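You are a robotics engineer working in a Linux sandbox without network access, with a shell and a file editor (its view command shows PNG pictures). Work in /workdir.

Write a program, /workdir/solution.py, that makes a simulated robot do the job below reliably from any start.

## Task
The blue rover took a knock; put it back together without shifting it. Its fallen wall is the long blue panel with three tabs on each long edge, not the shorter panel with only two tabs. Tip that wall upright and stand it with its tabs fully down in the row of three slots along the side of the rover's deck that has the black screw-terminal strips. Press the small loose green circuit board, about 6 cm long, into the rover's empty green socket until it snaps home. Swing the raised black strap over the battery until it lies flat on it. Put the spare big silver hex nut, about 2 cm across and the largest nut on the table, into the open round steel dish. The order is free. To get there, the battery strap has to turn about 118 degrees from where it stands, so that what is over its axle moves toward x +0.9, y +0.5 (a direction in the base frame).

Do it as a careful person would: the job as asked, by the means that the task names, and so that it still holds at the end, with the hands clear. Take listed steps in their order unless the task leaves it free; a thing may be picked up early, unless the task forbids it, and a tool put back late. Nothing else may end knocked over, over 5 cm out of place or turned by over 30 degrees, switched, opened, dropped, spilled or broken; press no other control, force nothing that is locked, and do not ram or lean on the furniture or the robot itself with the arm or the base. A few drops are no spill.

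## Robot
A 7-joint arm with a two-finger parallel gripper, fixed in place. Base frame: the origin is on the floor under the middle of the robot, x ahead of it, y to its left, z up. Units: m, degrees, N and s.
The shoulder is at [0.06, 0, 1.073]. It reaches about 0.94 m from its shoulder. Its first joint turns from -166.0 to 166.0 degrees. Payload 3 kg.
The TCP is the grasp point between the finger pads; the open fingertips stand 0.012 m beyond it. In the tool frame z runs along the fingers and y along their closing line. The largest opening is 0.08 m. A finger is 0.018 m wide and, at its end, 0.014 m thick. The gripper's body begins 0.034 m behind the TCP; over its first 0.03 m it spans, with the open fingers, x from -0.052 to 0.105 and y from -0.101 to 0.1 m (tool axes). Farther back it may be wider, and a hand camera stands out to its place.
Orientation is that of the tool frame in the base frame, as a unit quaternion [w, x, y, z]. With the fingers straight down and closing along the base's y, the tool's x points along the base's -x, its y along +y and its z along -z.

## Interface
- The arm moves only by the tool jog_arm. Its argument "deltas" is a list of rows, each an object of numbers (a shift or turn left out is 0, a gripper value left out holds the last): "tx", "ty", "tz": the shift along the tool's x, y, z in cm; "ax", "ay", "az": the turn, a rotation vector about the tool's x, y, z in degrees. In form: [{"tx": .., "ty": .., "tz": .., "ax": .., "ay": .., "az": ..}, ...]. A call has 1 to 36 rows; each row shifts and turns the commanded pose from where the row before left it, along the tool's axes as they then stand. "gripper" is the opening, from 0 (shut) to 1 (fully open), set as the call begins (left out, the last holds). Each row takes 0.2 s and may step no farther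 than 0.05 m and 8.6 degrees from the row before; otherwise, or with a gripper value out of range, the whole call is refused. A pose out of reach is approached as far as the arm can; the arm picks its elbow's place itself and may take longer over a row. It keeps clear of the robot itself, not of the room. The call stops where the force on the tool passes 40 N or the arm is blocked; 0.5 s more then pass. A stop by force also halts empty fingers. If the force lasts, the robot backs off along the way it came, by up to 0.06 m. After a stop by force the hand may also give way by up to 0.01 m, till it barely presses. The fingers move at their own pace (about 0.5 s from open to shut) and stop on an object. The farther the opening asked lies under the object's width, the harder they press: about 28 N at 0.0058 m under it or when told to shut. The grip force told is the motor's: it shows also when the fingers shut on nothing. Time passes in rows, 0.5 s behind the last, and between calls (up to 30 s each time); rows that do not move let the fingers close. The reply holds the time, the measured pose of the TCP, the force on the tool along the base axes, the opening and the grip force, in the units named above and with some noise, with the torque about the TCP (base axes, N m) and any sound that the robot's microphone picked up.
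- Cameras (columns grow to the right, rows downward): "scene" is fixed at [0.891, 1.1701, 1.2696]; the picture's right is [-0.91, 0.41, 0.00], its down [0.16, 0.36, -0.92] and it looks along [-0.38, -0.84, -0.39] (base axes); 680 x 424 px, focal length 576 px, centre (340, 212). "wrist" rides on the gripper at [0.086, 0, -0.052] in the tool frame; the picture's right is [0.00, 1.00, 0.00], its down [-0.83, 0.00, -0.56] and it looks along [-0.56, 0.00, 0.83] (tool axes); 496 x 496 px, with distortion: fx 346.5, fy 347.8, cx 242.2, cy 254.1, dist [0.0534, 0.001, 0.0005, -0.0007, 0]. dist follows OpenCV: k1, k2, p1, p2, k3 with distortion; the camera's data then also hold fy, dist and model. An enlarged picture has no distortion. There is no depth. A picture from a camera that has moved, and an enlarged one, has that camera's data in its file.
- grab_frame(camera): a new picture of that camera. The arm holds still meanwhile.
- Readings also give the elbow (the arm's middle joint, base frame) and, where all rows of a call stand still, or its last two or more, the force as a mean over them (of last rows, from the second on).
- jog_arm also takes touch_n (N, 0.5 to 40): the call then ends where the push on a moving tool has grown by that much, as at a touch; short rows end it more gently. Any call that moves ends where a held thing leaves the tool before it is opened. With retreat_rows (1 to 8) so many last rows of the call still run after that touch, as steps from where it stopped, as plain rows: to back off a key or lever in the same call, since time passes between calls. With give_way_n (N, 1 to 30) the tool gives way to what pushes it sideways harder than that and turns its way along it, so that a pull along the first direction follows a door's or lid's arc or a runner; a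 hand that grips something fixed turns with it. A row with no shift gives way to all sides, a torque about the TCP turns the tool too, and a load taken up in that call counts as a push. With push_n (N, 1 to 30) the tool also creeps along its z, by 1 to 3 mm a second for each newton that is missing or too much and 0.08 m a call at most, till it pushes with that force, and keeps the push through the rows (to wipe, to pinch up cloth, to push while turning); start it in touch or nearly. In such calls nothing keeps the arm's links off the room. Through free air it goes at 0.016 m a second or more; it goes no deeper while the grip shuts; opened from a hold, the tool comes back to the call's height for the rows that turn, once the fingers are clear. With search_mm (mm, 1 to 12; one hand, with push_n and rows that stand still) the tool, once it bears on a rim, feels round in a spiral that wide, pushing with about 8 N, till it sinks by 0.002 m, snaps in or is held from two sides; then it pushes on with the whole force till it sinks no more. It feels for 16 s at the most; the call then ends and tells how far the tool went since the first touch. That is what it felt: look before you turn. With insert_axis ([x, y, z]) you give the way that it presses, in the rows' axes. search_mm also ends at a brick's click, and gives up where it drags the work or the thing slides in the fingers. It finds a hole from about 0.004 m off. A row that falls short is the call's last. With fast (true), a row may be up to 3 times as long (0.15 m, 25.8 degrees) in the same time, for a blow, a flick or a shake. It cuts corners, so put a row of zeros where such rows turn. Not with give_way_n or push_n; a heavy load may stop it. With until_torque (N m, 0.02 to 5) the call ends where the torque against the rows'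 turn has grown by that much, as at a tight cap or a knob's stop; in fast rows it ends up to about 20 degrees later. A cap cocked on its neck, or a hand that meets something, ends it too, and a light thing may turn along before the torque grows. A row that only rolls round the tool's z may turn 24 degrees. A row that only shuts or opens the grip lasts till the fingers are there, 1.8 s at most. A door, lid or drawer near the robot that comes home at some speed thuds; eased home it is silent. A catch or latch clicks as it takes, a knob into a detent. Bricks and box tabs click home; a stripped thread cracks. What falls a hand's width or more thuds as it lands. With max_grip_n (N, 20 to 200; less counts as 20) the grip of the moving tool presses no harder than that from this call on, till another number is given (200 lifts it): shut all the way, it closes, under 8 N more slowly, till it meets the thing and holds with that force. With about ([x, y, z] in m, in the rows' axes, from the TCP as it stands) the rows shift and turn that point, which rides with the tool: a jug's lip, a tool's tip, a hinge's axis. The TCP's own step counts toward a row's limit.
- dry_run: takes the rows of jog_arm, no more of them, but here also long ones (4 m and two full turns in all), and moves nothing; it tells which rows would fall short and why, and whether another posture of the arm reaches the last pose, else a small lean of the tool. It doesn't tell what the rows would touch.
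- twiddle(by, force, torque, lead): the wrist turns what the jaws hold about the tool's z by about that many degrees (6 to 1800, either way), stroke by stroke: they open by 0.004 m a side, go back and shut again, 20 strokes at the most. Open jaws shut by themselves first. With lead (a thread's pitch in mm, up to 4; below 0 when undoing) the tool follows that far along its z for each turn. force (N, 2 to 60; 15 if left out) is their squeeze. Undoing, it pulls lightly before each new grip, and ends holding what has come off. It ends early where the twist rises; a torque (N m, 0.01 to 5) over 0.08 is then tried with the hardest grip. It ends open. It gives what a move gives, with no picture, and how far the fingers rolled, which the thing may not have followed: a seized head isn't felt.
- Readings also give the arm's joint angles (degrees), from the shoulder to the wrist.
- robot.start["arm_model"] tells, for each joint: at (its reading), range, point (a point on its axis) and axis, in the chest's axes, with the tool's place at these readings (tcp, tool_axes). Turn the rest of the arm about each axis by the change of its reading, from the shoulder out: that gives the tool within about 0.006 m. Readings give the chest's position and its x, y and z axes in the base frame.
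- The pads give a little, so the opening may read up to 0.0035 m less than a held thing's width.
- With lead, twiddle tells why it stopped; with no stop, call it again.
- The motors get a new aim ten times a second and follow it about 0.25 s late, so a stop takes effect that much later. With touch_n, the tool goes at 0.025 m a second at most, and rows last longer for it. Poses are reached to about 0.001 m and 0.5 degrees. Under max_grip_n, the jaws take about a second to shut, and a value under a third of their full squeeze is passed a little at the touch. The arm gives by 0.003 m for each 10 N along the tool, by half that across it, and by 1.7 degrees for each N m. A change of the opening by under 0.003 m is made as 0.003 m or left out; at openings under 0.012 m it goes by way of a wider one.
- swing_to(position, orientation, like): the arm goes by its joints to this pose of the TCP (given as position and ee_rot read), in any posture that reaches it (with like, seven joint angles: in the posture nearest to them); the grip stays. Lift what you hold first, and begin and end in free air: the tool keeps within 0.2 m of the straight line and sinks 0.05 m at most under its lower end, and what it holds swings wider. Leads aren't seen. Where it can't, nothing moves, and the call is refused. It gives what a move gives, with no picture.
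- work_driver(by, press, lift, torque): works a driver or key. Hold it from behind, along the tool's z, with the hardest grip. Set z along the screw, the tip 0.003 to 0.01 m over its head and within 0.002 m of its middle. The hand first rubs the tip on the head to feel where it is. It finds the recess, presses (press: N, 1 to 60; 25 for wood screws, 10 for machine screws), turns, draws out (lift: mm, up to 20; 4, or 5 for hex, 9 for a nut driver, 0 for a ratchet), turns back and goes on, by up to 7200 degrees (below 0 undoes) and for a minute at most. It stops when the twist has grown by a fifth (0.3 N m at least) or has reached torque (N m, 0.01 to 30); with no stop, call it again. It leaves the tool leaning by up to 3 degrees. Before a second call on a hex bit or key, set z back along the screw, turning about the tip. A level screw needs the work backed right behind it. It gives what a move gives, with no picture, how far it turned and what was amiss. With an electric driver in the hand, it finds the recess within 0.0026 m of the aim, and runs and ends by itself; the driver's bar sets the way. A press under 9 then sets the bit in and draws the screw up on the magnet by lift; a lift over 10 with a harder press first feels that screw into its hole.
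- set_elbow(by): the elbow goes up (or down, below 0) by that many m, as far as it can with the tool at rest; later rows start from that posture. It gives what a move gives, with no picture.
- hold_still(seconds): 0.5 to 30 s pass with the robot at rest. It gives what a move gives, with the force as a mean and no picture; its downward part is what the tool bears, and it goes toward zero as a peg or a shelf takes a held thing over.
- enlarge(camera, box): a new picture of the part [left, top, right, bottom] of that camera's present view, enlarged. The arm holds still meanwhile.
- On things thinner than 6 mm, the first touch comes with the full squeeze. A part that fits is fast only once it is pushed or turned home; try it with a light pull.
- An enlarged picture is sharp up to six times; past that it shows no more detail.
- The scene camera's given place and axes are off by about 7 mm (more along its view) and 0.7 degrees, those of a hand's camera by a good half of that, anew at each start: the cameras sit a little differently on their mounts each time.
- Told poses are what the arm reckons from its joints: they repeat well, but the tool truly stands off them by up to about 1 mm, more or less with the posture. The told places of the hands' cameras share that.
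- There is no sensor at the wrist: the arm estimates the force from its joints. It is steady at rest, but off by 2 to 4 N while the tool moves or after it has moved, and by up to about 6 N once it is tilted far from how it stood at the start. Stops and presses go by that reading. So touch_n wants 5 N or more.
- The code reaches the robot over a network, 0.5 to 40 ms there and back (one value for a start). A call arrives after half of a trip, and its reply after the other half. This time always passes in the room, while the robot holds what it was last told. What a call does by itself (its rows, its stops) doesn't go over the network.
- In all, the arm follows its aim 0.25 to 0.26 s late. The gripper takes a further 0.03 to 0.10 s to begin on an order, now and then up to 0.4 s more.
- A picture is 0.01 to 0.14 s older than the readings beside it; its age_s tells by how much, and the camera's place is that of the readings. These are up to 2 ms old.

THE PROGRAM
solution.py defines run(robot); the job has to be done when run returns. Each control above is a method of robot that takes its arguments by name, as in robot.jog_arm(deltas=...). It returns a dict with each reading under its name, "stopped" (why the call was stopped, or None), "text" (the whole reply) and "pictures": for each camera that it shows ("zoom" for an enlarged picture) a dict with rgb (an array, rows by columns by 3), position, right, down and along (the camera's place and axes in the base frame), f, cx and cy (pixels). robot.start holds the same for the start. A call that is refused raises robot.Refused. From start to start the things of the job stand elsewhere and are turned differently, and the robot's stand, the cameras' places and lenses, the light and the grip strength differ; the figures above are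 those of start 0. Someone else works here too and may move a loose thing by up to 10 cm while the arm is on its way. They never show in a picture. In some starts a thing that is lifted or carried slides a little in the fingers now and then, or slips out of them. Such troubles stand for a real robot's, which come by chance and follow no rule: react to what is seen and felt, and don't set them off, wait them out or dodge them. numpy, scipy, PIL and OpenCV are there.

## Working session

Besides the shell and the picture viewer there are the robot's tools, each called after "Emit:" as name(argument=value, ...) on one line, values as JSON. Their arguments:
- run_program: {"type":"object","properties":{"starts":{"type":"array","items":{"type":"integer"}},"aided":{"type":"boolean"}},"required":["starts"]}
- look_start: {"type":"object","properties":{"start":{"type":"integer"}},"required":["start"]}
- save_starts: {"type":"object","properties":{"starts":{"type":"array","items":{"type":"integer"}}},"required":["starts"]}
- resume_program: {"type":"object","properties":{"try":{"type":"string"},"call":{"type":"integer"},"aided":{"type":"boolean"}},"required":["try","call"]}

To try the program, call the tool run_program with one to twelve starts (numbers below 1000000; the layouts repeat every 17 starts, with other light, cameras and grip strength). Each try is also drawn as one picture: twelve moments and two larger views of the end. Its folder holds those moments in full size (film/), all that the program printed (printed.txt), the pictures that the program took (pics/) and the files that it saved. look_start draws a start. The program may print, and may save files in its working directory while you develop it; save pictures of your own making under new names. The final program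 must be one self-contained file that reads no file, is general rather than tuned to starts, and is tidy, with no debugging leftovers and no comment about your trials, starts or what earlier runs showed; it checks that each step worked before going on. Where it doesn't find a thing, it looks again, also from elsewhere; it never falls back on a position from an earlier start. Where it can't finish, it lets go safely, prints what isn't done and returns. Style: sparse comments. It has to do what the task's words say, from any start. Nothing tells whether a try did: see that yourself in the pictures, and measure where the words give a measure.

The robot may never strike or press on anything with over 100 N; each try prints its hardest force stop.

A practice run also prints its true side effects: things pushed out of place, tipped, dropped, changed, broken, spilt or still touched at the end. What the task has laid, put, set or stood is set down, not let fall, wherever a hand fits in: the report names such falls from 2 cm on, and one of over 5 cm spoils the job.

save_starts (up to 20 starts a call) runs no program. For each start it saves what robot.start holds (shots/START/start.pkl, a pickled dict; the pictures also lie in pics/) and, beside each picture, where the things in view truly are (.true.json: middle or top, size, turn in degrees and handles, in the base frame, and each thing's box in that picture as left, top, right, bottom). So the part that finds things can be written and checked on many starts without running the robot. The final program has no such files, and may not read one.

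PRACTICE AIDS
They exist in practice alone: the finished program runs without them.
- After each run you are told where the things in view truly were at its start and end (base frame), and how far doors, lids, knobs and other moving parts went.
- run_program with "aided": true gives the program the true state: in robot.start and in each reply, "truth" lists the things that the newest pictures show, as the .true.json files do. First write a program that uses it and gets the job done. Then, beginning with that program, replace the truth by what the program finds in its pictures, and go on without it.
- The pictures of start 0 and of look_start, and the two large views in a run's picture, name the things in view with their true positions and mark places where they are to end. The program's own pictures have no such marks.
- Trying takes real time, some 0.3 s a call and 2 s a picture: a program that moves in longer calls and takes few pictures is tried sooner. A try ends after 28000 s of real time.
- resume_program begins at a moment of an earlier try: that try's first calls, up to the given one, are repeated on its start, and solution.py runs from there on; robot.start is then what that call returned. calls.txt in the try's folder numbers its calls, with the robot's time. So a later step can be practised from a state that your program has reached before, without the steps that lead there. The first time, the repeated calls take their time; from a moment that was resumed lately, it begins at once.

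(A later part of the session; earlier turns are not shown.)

```bash
cd /workdir; cat solution.py | sed -n 1,700p
```

```text
"""Mends the rover: shuts its strap, stows the spare nut, seats the board and stands the wall.

Lengths are in mm and angles in degrees; only the robot's own calls use other units.
"""
from collections import namedtuple
from contextlib import suppress
from itertools import islice

import cv2
import numpy as np
from scipy.ndimage import gaussian_filter1d, map_coordinates
from scipy.optimize import least_squares
from scipy.spatial.transform import Rotation


class Trouble(Exception):
    """A step did not go as it should."""


# ---------------------------------------------------------------- geometry

UP = np.array([0.0, 0.0, 1.0])


class Pose:
    def __init__(self, position=(0, 0, 0), axes=np.eye(3)):
        self.p, self.R = np.array(position, float), np.array(axes, float)

    def __call__(self, points):
        return np.asarray(points, float) @ self.R.T + self.p

    def __matmul__(self, other):
        return Pose(self(other.p), self.R @ other.R)

    def __add__(self, shift):
        return Pose(self.p + shift, self.R)

    def inverse(self):
        return Pose(-self.p @ self.R, self.R.T)

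    def nudged(self, x=0, y=0, z=0, rx=0, ry=0, rz=0):
        """Shifted along and turned about its own axes."""
        return self @ Pose((x, y, z), Rotation.from_rotvec([rx, ry, rz], degrees=True).as_matrix())

    @property
    def yaw(self):
        return bearing(self.R[:, 0])

    @property
    def tilt(self):
        return np.degrees(np.arccos(min(1, abs(self.R[2, 2]))))

    @property
    def twist(self):
        return Rotation.from_matrix(self.R).as_rotvec(degrees=True)


def pointing(position, along, across):
    """Its y lies across, and its z as near to along as that allows."""
    x = np.cross(across, along)
    x /= np.linalg.norm(x)
    return Pose(position, np.c_[x, across, np.cross(x, across)])


def level(position, yaw):
    return Pose(position).nudged(rz=yaw)


def bearing(vector):
    return np.degrees(np.arctan2(vector[1], vector[0]))


def wrap(angle):
    return (angle + 180) % 360 - 180


def apart(a, b):
    return np.linalg.norm(np.subtract(a, b)[..., :2], axis=-1)


def cross2(a, b):
    return a[..., 0] * b[..., 1] - a[..., 1] * b[..., 0]


def box(x0, x1, y0, y1):
    return np.array([(x0, y0), (x1, y0), (x1, y1), (x0, y1)], float)


def polygon(radius, sides):
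    angles = 2 * np.pi * (np.arange(sides) + 0.5) / sides
    return radius * np.c_[np.cos(angles), np.sin(angles)]


def lattice(*ticks):
    return np.stack(np.meshgrid(*ticks), -1).reshape(-1, len(ticks))


# ---------------------------------------------------------------- shapes of the parts

# An edge is a row of (point, direction, kind); what its kind names lies to the left of its direction.
BLUE, GREEN, LIGHT, LINE, ANY = range(5)


def segment(start, end, kind, step):
    start, end = np.array(start, float), np.array(end, float)
    length = np.linalg.norm(end - start)
    count = max(1, round(length / step))
    points = start + np.outer((np.arange(count) + 0.5) / count, end - start)
    return np.c_[points, np.tile((end - start) / length, (count, 1)), np.full(count, kind)]


def outline(corners, height, kind, step):
    ring = np.c_[corners, np.full(len(corners), height)]
    return np.vstack([segment(a, b, kind, step) for a, b in zip(ring, np.roll(ring, -1, 0))])


class Prism:
    """A flat part: its outline runs anticlockwise in xy, and z goes from -half to half."""

    def __init__(self, corners, half, kind, step, face=np.zeros((0, 7))):
        self.corners, self.half, self.face = np.array(corners, float), half, face
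        self.points = np.vstack([np.c_[self.corners, np.full(len(corners), z)] for z in (-half, half)])
        self.edges = np.vstack([outline(self.corners, z, kind, step) for z in (-half, half)]
                               + [segment((*c, -half), (*c, half), kind, step) for c in self.corners])

    def blocks(self, eye, through):
        rays = through - eye
        slab = np.sort((np.array([-self.half, self.half]) - eye[2]) / (rays[:, 2:] + 1e-9)).clip(0)
        sides, offsets = np.roll(self.corners, -1, 0) - self.corners, self.corners - eye[:2]
        det = cross2(rays[:, None], sides) + 1e-9
        depth, along = cross2(offsets, sides) / det, cross2(offsets, rays[:, None]) / det
        crossed = (along >= 0) & (along < 1) & (depth > slab[:, :1])
        return (crossed.sum(1) % 2 == 1) | (crossed & (depth < slab[:, 1:])).any(1)

    def __call__(self, eye):
        """The silhouette from the eye, with the marks on the upper face if that shows."""
        edges = self.edges.copy()
        side = np.cross(edges[:, 3:6], edges[:, :3] - eye)
        side *= 0.05 / (np.linalg.norm(side, axis=1, keepdims=True) + 1e-9)
        left, right = self.blocks(eye, edges[:, :3] + side), self.blocks(eye, edges[:, :3] - side)
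        edges[right, 3:6] *= -1
        return np.vstack([edges[left != right], self.face[:len(self.face) * int(eye[2] > self.half)]])


# Rover axes: origin on the deck in the middle slot, x into the deck, y along the row of slots.
BENCH_HEIGHT, DECK_HEIGHT, SHEET = 740.0, 85.0, 12.7
DECK_MIDDLE, DECK_SIZE = np.array([128.5, -8.5, 0.0]), (283, 291)
DECK_CORNERS = lattice((-16, 273), (-157, 140), (-15, 0))
SLOTS = np.vstack([segment(start, end, BLUE, 1)
                   for y0, y1 in ((-87.8, -52.6), (-19.8, 19.5), (53.1, 86.4))
                   for start, end in (((5, y0, 0), (-6, y0, 0)), ((-6.8, y0, 0), (-6.8, y1, 0)),
                                      ((-6, y1, 0), (5, y1, 0)))])
DECK_MARKS = np.vstack([
    outline([(8, -127.6), (242.5, -128.3), (243.2, 109.8), (7.2, 111.7)], 0, LINE, 4),
    outline(box(102.15, 143.2, -51.3, 28.1), 27.4, LIGHT, 2),
    segment((165.9, 10, 22.7), (165.9, 70, 22.7), LIGHT, 1.5),
    segment((192.2, 70, 22.7), (192.2, 10, 22.7), LIGHT, 1.5),
])
SEAT = Pose((179.1, 45.4, 23.7)).nudged(rz=-90)
STRAP_AXLE = np.array([97.0, -63.0, 28.0])


def rover_edges(eye):
    slots = SLOTS.copy()
    wall_shows = (np.cross(slots[:, 3:6], UP) * (eye - slots[:, :3])).sum(1) > 0
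    slots[wall_shows, 6] = LIGHT
    return np.vstack([slots, DECK_MARKS])


# Wall axes: x along it, y from the tabs that go into the slots toward its top.
WALL = Prism([
    (-125, -23.3), (-92.5, -23.3), (-92.5, -36.2), (-60.5, -36.2), (-60.5, -23.3), (-25.7, -23.3),
    (-25.7, -36.2), (12, -36.2), (12, -23.3), (46.3, -23.3), (46.3, -36.2), (80, -36.2), (80, -23.3),
    (121.5, -23.3), (121.5, -9.7), (119, -9.7), (119, 14), (130.2, 14), (130.2, 25), (92.8, 25),
    (92.8, 36.5), (62.5, 36.5), (62.5, 25), (24.8, 25), (24.8, 36.5), (-11.8, 36.5), (-11.8, 25),
    (-50.3, 25), (-50.3, 36.5), (-80.3, 36.5), (-80.3, 25), (-117.7, 25), (-117.7, 13.5), (-131, 13.5),
    (-131, -9.5), (-125, -9.5)], SHEET / 2, BLUE, 2)
WALL_FOOT, MIDDLE_TABS = 36.2, ((6.5, 26.5, 36.6), (-6.9, -24.8, 37.7))
WALL_HOME = Pose((-0.1, -6.8, 23.3), [(0, 0, -1), (-1, 0, 0), (0, 1, 0)])


def wall_top_edges(eye):
    edges = WALL(eye)
    return edges[edges[:, 1] > 20]


# Board axes: x toward its USB socket. The marks are its chip, its shield and that socket.
BOARD = Prism(box(-26.3, 26.3, -10.3, 10.3), 0.8, GREEN, 0.5, np.vstack([
    segment((-18.8, 4.5, 1.5), (-12.9, 4.5, 1.5), GREEN, 0.5),
    segment((-12.9, -4.5, 1.5), (-18.8, -4.5, 1.5), GREEN, 0.5),
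    outline(box(-9.4, 0.4, -4.7, 4.5)[::-1], 3.1, GREEN, 1),
    segment((20.9, 3.8, 3.4), (25.5, 3.8, 3.4), GREEN, 0.5),
    segment((25.5, -4.3, 3.4), (20.9, -4.3, 3.4), GREEN, 0.5),
    segment((20.9, -4, 3.4), (20.9, 1, 3.4), GREEN, 0.5),
]))

BOARD_WIDTH, SHIELD, SHIELD_WIDTH = 20.6, np.array([-4.5, 0.0, 0.8]), 9.4

NUT_FLATS, NUT_HEIGHT, NUT_BORE = 16.9, 8.0, 4.3
NUT = Prism(polygon(NUT_FLATS / 3 ** 0.5, 6), NUT_HEIGHT / 2 - 0.7, ANY, 1,
            outline(polygon(NUT_BORE, 20), NUT_HEIGHT / 2, ANY, 1))

DISH_RADIUS, DISH_HEIGHT, DISH_FLOOR = 44.5, 23.0, 7.0
DISH_RINGS = np.vstack([outline(polygon(DISH_RADIUS, 90), DISH_HEIGHT, ANY, 3),
                        outline(polygon(30.5, 30), DISH_FLOOR, ANY, 6)])


def dish_edges(eye):
    return DISH_RINGS


# ---------------------------------------------------------------- pictures

EDGE_CONTRAST = np.array([0.12, 0.1, 0.12, 0.12, 0.05])


def told_place(picture):
    axes = np.array([picture['right'], picture['down'], picture['along']]).T
    return Pose(1000 * np.array(picture['position']), Rotation.from_matrix(axes).as_matrix())


class View:
    def __init__(self, picture, camera, gap=None):
        self.camera, self.gap = camera, gap
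        self.focal = np.array([picture['f'], picture.get('fy', picture['f'])])
        self.centre = np.array([picture['cx'], picture['cy']]) - 0.5
        self.dist = picture.get('dist', [0] * 5)
        self.size = np.array(picture['rgb'].shape[1::-1])
        self.rgb = np.float32(picture['rgb'])

    def project(self, points, camera=None):
        q = (camera or self.camera).inverse()(points)
        x, y = (q[:, :2] / q[:, 2:].clip(1)).T
        k1, k2, p1, p2, k3 = self.dist
        rr = x * x + y * y
        gain = 1 + rr * (k1 + rr * (k2 + rr * k3))
        bent = np.c_[x * gain + 2 * p1 * x * y + p2 * (rr + 2 * x * x),
                     y * gain + 2 * p2 * x * y + p1 * (rr + 2 * y * y)]
        return bent * self.focal + self.centre

    def shows(self, points):
        """Which points lie in the picture and clear of the fingers."""
        pixels, (x, y, z) = self.project(points), self.camera.inverse()(points).T
        inside = (z > 10) & (pixels > 3).all(1) & (pixels < self.size - 4).all(1)
        if self.gap is not None:
            inside &= (y < 0.265 * z) | (abs(x) < z * (self.gap - 4) / 210)
        return inside

    def sample(self, pixels, blur=0):
        rgb = cv2.GaussianBlur(self.rgb, (0, 0), blur) if blur > 0.5 else self.rgb
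        return cv2.remap(rgb, np.float32(pixels), None, cv2.INTER_LINEAR, borderMode=cv2.BORDER_REPLICATE)

    def pixels_per_mm(self, points):
        return self.focal[0] / self.camera.inverse()(points)[..., 2].clip(10)

    def cast(self, pixels, plane):
        """Where the pixels of an enlarged picture meet the plane, in its axes."""
        eye = plane.inverse() @ self.camera
        rays = np.c_[(pixels - self.centre) / self.focal, np.ones(len(pixels))] @ eye.R.T
        return eye.p - rays * eye.p[2] / rays[:, 2:]

    def plan(self, middle, half, cell):
        """The picture laid onto the level plane through middle: (points, colours, what is in view)."""
        ticks = np.arange(-half, half + cell / 2, cell)
        points, shape = lattice(ticks, ticks, [0]) + middle, (len(ticks), len(ticks))
        blur = 0.4 * cell * self.pixels_per_mm(middle)
        rgb = self.sample(self.project(points).reshape(*shape, 2), blur)
        return points.reshape(*shape, 3), rgb, self.shows(points).reshape(shape)

    def match(self, shape, pose, reach):
        """Seeks each edge of the shape in the picture, up to reach to either side of where it should be."""
        edges = shape(pose.inverse()(self.camera.p))
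        edges = edges[self.shows(pose(edges[:, :3]))]
        if not len(edges):
            return np.zeros((0, 9))
        points, kind, rows = edges[:, :3], edges[:, 6].astype(int), np.arange(len(edges))
        pixels, scale = self.project(pose(points)), self.pixels_per_mm(pose(points))
        tangent = self.project(pose(points + 0.1 * edges[:, 3:6])) - pixels
        tangent /= np.linalg.norm(tangent, axis=1, keepdims=True) + 1e-9
        left = tangent[:, ::-1] * [1, -1]
        span = int(np.clip(reach * np.median(scale), 3, 70))
        steps = np.arange(-span - 8, span + 9)
        across = pixels[:, None] + steps[:, None] * left[:, None]
        profile = np.mean([self.sample(across + k * tangent[:, None]) for k in range(-2, 3)], 0)
        r, g, b = np.moveaxis(profile + [0, 10, 10], 2, 0)
        slope = 3.5 * gaussian_filter1d(np.dstack([-r / b, -r / g, np.log(g + 10)]), 1.2, axis=1, order=1)
        stroke = np.clip(0.7 * np.median(scale), 1, 4)
        ridge = -3 * stroke ** 2 * gaussian_filter1d(r, stroke, order=2) / b.mean(1, keepdims=True)
        answer = np.dstack([slope, ridge, abs(slope[..., 2])])[rows, :, kind] / EDGE_CONTRAST[kind, None]
        best = (answer * np.exp(-(steps / span) ** 2) * (abs(steps) <= span)).argmax(1)
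        found = answer[rows, best] > 1
        # Colour ratios tell which edge it is; the plain gradient tells where it lies without bias.
        sharp = np.linalg.norm(gaussian_filter1d(profile, 1, axis=1, order=1), axis=2)
        sharp = np.where(kind[:, None] == LINE, ridge, sharp)
        for _ in range(3):
            best += np.argmax([sharp[rows, best + k] for k in (-1, 0, 1)], 0) - 1
        before, at, after = (sharp[rows, best + k] for k in (-1, 0, 1))
        offset = steps[best] + (0.5 * (before - after) / np.minimum(before - 2 * at + after, -1e-6)).clip(-1, 1)
        return np.c_[points, pixels + offset[:, None] * left, left, scale, found]


def misses(view, marks, pose, camera=None):
    return ((view.project(pose(marks[:, :3]), camera) - marks[:, 3:5]) * marks[:, 5:7]).sum(1)


def fit(views, shape, pose, slack, reaches, mount_slack=(0,) * 6):
    """Moves the shape onto its edges in the views, each way by about its slack.

    Returns its pose and the correction to the camera's mount, which is also applied to the views."""
    slack, mount = np.r_[slack, mount_slack], Pose()
    basis = np.eye(12)[slack > 0]
    for reach in reaches:
        marks = [view.match(shape, pose, reach) for view in views]
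        found, scale = np.vstack(marks)[:, 8], np.vstack(marks)[:, 7]

        def errors(x):
            return np.concatenate([misses(v, m, pose.nudged(*x[:6]), v.camera.nudged(*x[6:]))
                                   for v, m in zip(views, marks)])

        start, noise = errors(np.zeros(12)), np.maximum(0.8, 0.3 * reach * scale)
        jacobian = np.stack([(errors(0.01 * b) - start) / 0.01 for b in basis], 1)
        step = np.zeros(len(basis))
        for spread in (4, 2, 1.5, 1, 1, 1):
            weight = found / noise ** 2 / (1 + ((start + jacobian @ step) / (spread * noise)) ** 2) ** 2
            step = -np.linalg.solve(jacobian.T * weight @ jacobian + np.diag((basis @ slack) ** -2.0),
                                    jacobian.T * weight @ start)
        step = step @ basis
        pose, mount = pose.nudged(*step[:6]), mount.nudged(*step[6:])
        for view in views:
            view.camera = view.camera.nudged(*step[6:])
    return pose, mount


def agreement(views, shape, pose, within=0.6):
    """The share of the shape's edges in view that the pictures bear out."""
    hits = []
    for view in views:
        marks = view.match(shape, pose, 2 * within)
        hits += list((abs(misses(view, marks, pose)) < np.maximum(1, within * marks[:, 7])) * marks[:, 8])
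    return np.mean(hits) if len(hits) > 25 else 0.0


def sliding(pose, shift, turn):
    """The slack of a thing that rests on a level top."""
    upright = abs(pose.R[2]).round()
< truncated lines 346-380 >
...max(1).clip(0))
            parts.append(np.where(view.shows(placed), map_coordinates(gap, view.project(placed).T[::-1], order=1), 4))
        return np.concatenate(parts)

    def refined(pose):
        for tolerance in (20, 2):
            result = least_squares(errors, np.zeros(6), loss='cauchy', f_scale=tolerance, max_nfev=20, args=(pose,))
            pose = pose.nudged(*result.x)
        return result.cost, pose

    for _ in range(3):
        poses = [pose for _, pose in sorted(map(refined, guesses), key=lambda pair: pair[0])]
        guesses = flips(poses[0]) + flips(poses[1])
    return poses


def peaks(score, count, radius, least):
    score = score.copy()
    for _ in range(count):
        row, column = np.unravel_index(score.argmax(), score.shape)
        if score[row, column] < least:
            return
        yield row, column
        cv2.circle(score, (int(column), int(row)), int(radius), -1, -1)


def tint(rgb, kind):
    r, g, b = np.moveaxis(np.log(rgb + 20), -1, 0)
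    return ((b - r - 0.15) / 0.4 if kind == BLUE else (g - np.maximum(r, b) - 0.05) / 0.12).clip(0, 1)


def find_patches(view, middle, half, kind, size, least, count=3):
    """Level poses of oblong patches of a colour, the likeliest first."""
    cell, border = max(size) / 40, max(6, min(size) / 6)
    points, rgb, shown = view.plan(middle, half, cell)
    colour = tint(rgb, kind) * shown
    ticks = np.arange(-34, 35) * cell
    yaws, scores = np.arange(0, 180, 4), []
    for yaw in yaws:
        local = level((0, 0, 0), -yaw)(lattice(ticks, ticks, [0]))[:, :2]
        outside = (abs(local) - np.divide(size, 2)).max(1).reshape(len(ticks), -1)
        inner, rim = (0.5 - outside / cell).clip(0, 1), (outside > cell) & (outside < cell + border)
        scores.append(cv2.filter2D(colour, -1, inner / inner.sum() - rim / rim.sum(), borderType=cv2.BORDER_CONSTANT))
    scores = np.array(scores)
    return [level(points[at], yaws[scores[:, at[0], at[1]].argmax()])
            for at in peaks(scores.max(0), count, 28, least)]


def find_rings(view, middle, half, radii, least, count):
    """Middles of round things with edges at these radii, the likeliest first."""
    cell = max(radii) / 12 if max(radii) < 20 else max(radii) / 30
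    points, rgb, shown = view.plan(middle, half, cell)
    dx, dy = (cv2.Sobel(np.log(rgb[..., 1] + 20), cv2.CV_32F, *order, scale=0.25) for order in ((1, 0), (0, 1)))
    power = (dx * dx + dy * dy + 0.06 ** 2) / (shown + 1e-9)
    ticks = np.arange(-int(max(radii) / cell) - 3, int(max(radii) / cell) + 4)
    x, y = np.meshgrid(ticks, ticks)
    ring = sum(np.exp(-(np.hypot(x, y) - radius / cell) ** 2) for radius in radii)
    angle = 2 * np.arctan2(y, x)
    score = (cv2.filter2D(np.float32((dx * dx - dy * dy) / power), -1, ring * np.cos(angle) / ring.sum())
             + cv2.filter2D(np.float32(2 * dx * dy / power), -1, ring * np.sin(angle) / ring.sum()))
    return [points[at] for at in peaks(score, count, max(radii) / cell, least)]


def features(view):
    grey = cv2.cvtColor(np.uint8(255 * (view.rgb / 255) ** 0.6), cv2.COLOR_RGB2GRAY)
    spots, keys = cv2.SIFT_create(contrastThreshold=0.02).detectAndCompute(grey, None)
    if len(spots) < 2:
        return np.zeros((0, 2)), np.zeros((0, 128), np.float32)
    return cv2.KeyPoint_convert(spots) - 0.25, keys


class Print:
    """The markings of a flat face, learnt from one picture so that it can be found among clutter."""

    def __init__(self, view, pose, height, half_size):
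        pixels, keys = features(view)
        points = view.cast(pixels, pose.nudged(z=height)) + height * UP
        inside = (abs(points[:, :2]) < half_size).all(1)
        self.points, self.keys = points[inside], keys[inside]

    def pairs(self, view):
        pixels, keys = features(view)
        matches = [pair[0] for pair in cv2.BFMatcher().knnMatch(self.keys, keys, k=2)
                   if pair and pair[0].distance < 0.8 * pair[1].distance]
        points, pixels = self.points[[m.queryIdx for m in matches]], pixels[[m.trainIdx for m in matches]]
        if len(matches) >= 10:
            mapping, good = cv2.estimateAffine2D(np.float32(points[:, :2]), pixels, ransacReprojThreshold=7)
            if good.sum() >= 10 and np.linalg.det(mapping[:, :2]) < -3:
                return view, points[good[:, 0] > 0], pixels[good[:, 0] > 0]
        return None

    def find(self, views, height):
        """The face's pose, if it shows in the views; it lies roughly level at about that height."""
        found = list(islice(filter(None, map(self.pairs, views)), 3))
        if not found:
            return None
        view, points, pixels = found[0]
        seen = view.cast(pixels, Pose(height * UP))
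        turn = ((seen - seen.mean(0))[:, :2] @ [1, 1j] * ((points - points.mean(0))[:, :2] @ [1, -1j])).sum()
        start = level(seen.mean(0) + height * UP, np.angle(turn, deg=True)).nudged(*-points.mean(0))

        def errors(x):
            return np.concatenate([(view.project(start.nudged(*x)(points)) - pixels).ravel()
                                   for view, points, pixels in found] + [x[3:5] / 10])

        return start.nudged(*least_squares(errors, np.zeros(6), loss='soft_l1').x)


class Part:
    """A loose thing: its shape, and how to guess at its poses in a picture of a level top."""

    def __init__(self, name, shape, guess, radius, reaches, within, least):
        self.name, self.shape, self.guess, self.radius = name, shape, guess, radius
        self.reaches, self.within, self.least = reaches, within, least
        self.pose = self.view = self.width = self.yard = None
        self.misses = 0

    def confirm(self, views, guesses, slack=None):
        """Takes on the pose that fits best, if it fits well."""
        score, pose = best_fit(views, self.shape, guesses, self.reaches, self.within, slack)
        if score >= self.least:
            self.pose, self.view = pose, views[0]
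        return score >= self.least


def flips(pose):
    return [pose.nudged(rz=yaw).nudged(rx=roll) for yaw in (0, 180) for roll in (0, 180)]


def guess_wall(view, middle, half):
    return [flips(patch.nudged(z=SHEET / 2 - 8))
            for patch in find_patches(view, middle + UP * 8, half, BLUE, (255, 62), 0.4, 2)]


def guess_board(view, middle, half):
    return [[patch.nudged(rz=yaw) for yaw in (0, 180)]
            for patch in find_patches(view, middle + UP * BOARD.half, half, GREEN, (52, 21), 0.25, 3)]


def guess_nut(view, middle, half):
    return [[level(point - 2 * UP, yaw) for yaw in range(0, 60, 10)]
            for point in find_rings(view, middle + 6 * UP, half, (9, NUT_BORE), 0.12, 4)]


def guess_dish(view, middle, half):
    return [[Pose(point - DISH_HEIGHT * UP)]
            for point in find_rings(view, middle + DISH_HEIGHT * UP, half, (DISH_RADIUS,), 0.15, 3)]


# ---------------------------------------------------------------- the arm

SHOULDER = np.array([60.0, 0.0, 1073.0])
FINGERTIP, WRIST, FULL_GAP, CAMERA_LEAN = 12.4, -210.0, 80.0, 34.2
CRUISE = BENCH_HEIGHT + DECK_HEIGHT + 150
HAND_POINTS = np.vstack([lattice((-34, 0, 34), np.linspace(-101, 101, 9), (-34, -65, -100)),
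                         lattice((-52, 52, 80, 105), (-22, 22), (-34, -70))])


def hand(position, yaw, lean=0.0):
    """Fingers down and the camera looking toward yaw; lean tips the camera toward straight down."""
    return level(position, yaw).nudged(ry=180 + lean)


def azimuth(position):
    return bearing(position - SHOULDER)


def hand_angles(pose):
    """Yaw and lean, the yaw counted within the range of the last joint."""
    middle = azimuth(pose.p) + 46
    return np.array([middle + wrap(bearing(pose.R[:, 1]) - 90 - middle),
                     np.degrees(np.arctan2(pose.R[2, 0], -pose.R[2, 2]))])


def rows_through(start, way, step, turn):
    rows = []
    for goal in way:
        change = start.inverse() @ goal
        count = int(max(np.linalg.norm(change.p) / step, np.linalg.norm(change.twist) / turn)) + 1
        spin = change.twist / count
        for i in range(count):
            shift = change.p @ Pose().nudged(0, 0, 0, *spin * i).R / count / 10
            rows.append(dict(zip(('tx', 'ty', 'tz', 'ax', 'ay', 'az'), map(float, (*shift, *spin)))))
        start = goal
    return rows


def route(start, goal, height, laden=True):
    """Up to that height, across, and down to the goal; an empty hand makes wide turns upright."""
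    first, last = (pose + UP * max(0, height - pose.p[2]) for pose in (start, goal))
    angles, change = hand_angles(first), hand_angles(last) - hand_angles(first)
    if apart(first.p, last.p) < 3 and abs(change).max() < 8:
        return [goal]
    stops = np.linspace(0, 1, 3 + int(abs(change[0]) // 45))[1:-1]
    keep = (1, laden or abs(change[0]) < 60)
    return [first, *(hand(first.p + t * (last.p - first.p), *(angles + t * change) * keep) for t in stops), last, goal]


class Arm:
    def __init__(self, robot):
        self.robot, self.lens, self.sounds = robot, robot.start['pictures']['wrist'], ''
        self.read(robot.start)
        self.aim, self.hub = self.pose, None
        self.mount = self.pose.inverse() @ told_place(self.lens)

    def read(self, reply):
        w, x, y, z = reply['ee_rot']
        self.pose = Pose(1000 * np.array(reply['position']), Rotation.from_quat([x, y, z, w]).as_matrix())
        self.gap, self.stopped, self.rested = 1000 * reply['width'], reply['stopped'], False
        self.joints = reply['joint angles']
        self.sounds += str(reply.get('heard') or '')

    def rest(self):
        if not self.rested:
            self.read(self.robot.hold_still(seconds=0.5))
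            self.rested = True

    def jog(self, way, step, turn=7, **options):
        rows = rows_through(self.aim, way, step, turn)
        for i in range(0, len(rows), 36):
            self.read(self.robot.jog_arm(deltas=rows[i:i + 36], **options))
            if self.stopped:
                break
        astray = self.stopped or np.linalg.norm(self.pose.p - way[-1].p) > 1.2
        self.aim = self.pose if astray else way[-1]

    def move(self, *way, step=40, **options):
        self.jog(way, step, **options)
        if self.stopped or np.linalg.norm(self.pose.p - way[-1].p) > 20:
            raise Trouble(f'a move ended early ({self.stopped})')

    def travel(self, goal, **options):
        self.move(*route(self.aim, goal, CRUISE, laden=False), **options)
        if goal.p[2] > CRUISE and abs(self.joints[2]) > 35:
            self.unwind()

    def unwind(self):
        """The elbow drifts sideways as the hand turns to and fro; this brings it back over the arm."""
        aim, heading = self.aim, azimuth(self.aim.p)
        like = [heading, 10, 0, self.joints[3], 0, self.joints[5], heading - hand_angles(aim)[0]]
        orientation = np.roll(Rotation.from_matrix(aim.R).as_quat(), 1)
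        with suppress(self.robot.Refused):
            self.read(self.robot.swing_to(position=(aim.p / 1000).tolist(), orientation=orientation.tolist(),
                                          like=[float(angle) for angle in like]))
        if self.stopped:
            self.aim = self.pose
            raise Trouble(f'a swing ended early ({self.stopped})')

    def reaches(self, goal, *onward):
        # A lamp hangs over the side of the bench, so the wrist rises high only near the hub of the work.
        wrist = goal((0, 0, WRIST))
        if self.hub is not None and wrist[2] + WRIST > CRUISE + 15 and apart(wrist, self.hub) > 420:
            return False
        rows = rows_through(self.aim, route(self.aim, goal, CRUISE, laden=False) + list(onward), 2000, 90)
        return 'would fall short: row' not in self.robot.dry_run(deltas=rows)['text']

    def settle(self, goal, within=0.3, lever=40):
        """Closes in on the goal till points up to lever along the tool's x are within that of their places."""
        probes = np.array([(lever, 0, lever / 2), (-lever, 0, lever / 2)])
        self.move(goal, step=10)
        for _ in range(6):
            self.rest()
            if apart(self.pose(probes), goal(probes)).max() < within and abs(self.pose.p - goal.p)[2] < 0.7:
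                break
            self.aim = self.pose
            self.move(goal.nudged(rz=1) + 2 * UP, goal)

    def feel_to(self, goal, beyond=0, short=3, down=-UP):
        """Creeps to the goal, or that far beyond it, till it touches; false if it is stopped too far short."""
        for force in (5, 7, 9):
            self.jog([goal + beyond * down], 1.4, touch_n=force)
            if 'left the tool' in str(self.stopped):
                raise Trouble('the load slipped out of the fingers')
            if (goal.p - self.pose.p) @ down < short:
                return True
        return False

    def press(self, force):
        self.read(self.robot.jog_arm(deltas=[{}] * 5, push_n=force))
        # The command stays sunk by as much as the arm gives.
        self.aim = self.pose + UP * -0.3 * force

    def rub(self, x, y, force):
        """Slides by that much along the tool's x and y while it pushes along its z."""
        self.read(self.robot.jog_arm(deltas=[{'tx': x / 20, 'ty': y / 20}] * 2, push_n=force))
        self.aim = self.pose + UP * -0.3 * force

    def grip(self, gap, **options):
        self.read(self.robot.jog_arm(deltas=[{}], gripper=gap / FULL_GAP, **options))
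        if options or self.stopped:
            self.aim = self.pose

    def looking_at(self, target, distance, yaw, lean=CAMERA_LEAN):
        tool = hand((0, 0, 0), yaw, lean)
        return tool + (target - (tool @ self.mount)([0, 0, distance]))

    def look_around(self, target, ways, radius=np.inf):
        """Yields pictures of the target from those of the (yaw, lean, distance) that the arm reaches."""
        for yaw, lean, distance in ways:
            pose = self.looking_at(target, distance, yaw, lean)
            if self.reaches(pose):
                self.travel(pose, gripper=1.0)
                yield self.look(target, radius)

    def load_pattern(self):
        """The fine markings on the strip that runs from between the fingers toward the camera."""
        view = self.look()
        xs, ys = np.arange(0, 80, 0.25), np.arange(-4.5, 4.6, 0.25)
        red = view.sample(view.project(self.pose(lattice(xs, ys, [0]))).reshape(len(ys), len(xs), 2))[..., 0]
        fine, coarse = (cv2.GaussianBlur(np.log(red + 10), (0, 0), blur) for blur in (1, 4))
        return np.tanh(10 * (fine - coarse))

    def look(self, target=None, radius=0):
        """A picture from the wrist, enlarged to that radius about the target if one is given."""
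        self.rest()
        camera = self.pose @ self.mount
        whole = View(self.lens, camera)
        half = np.inf if target is None else max(42, radius * whole.pixels_per_mm(target))
        if half > 220:
            return View(self.robot.grab_frame(camera='wrist')['pictures']['wrist'], camera, self.gap)
        middle = whole.project([target])[0].clip(half, whole.size - half)
```

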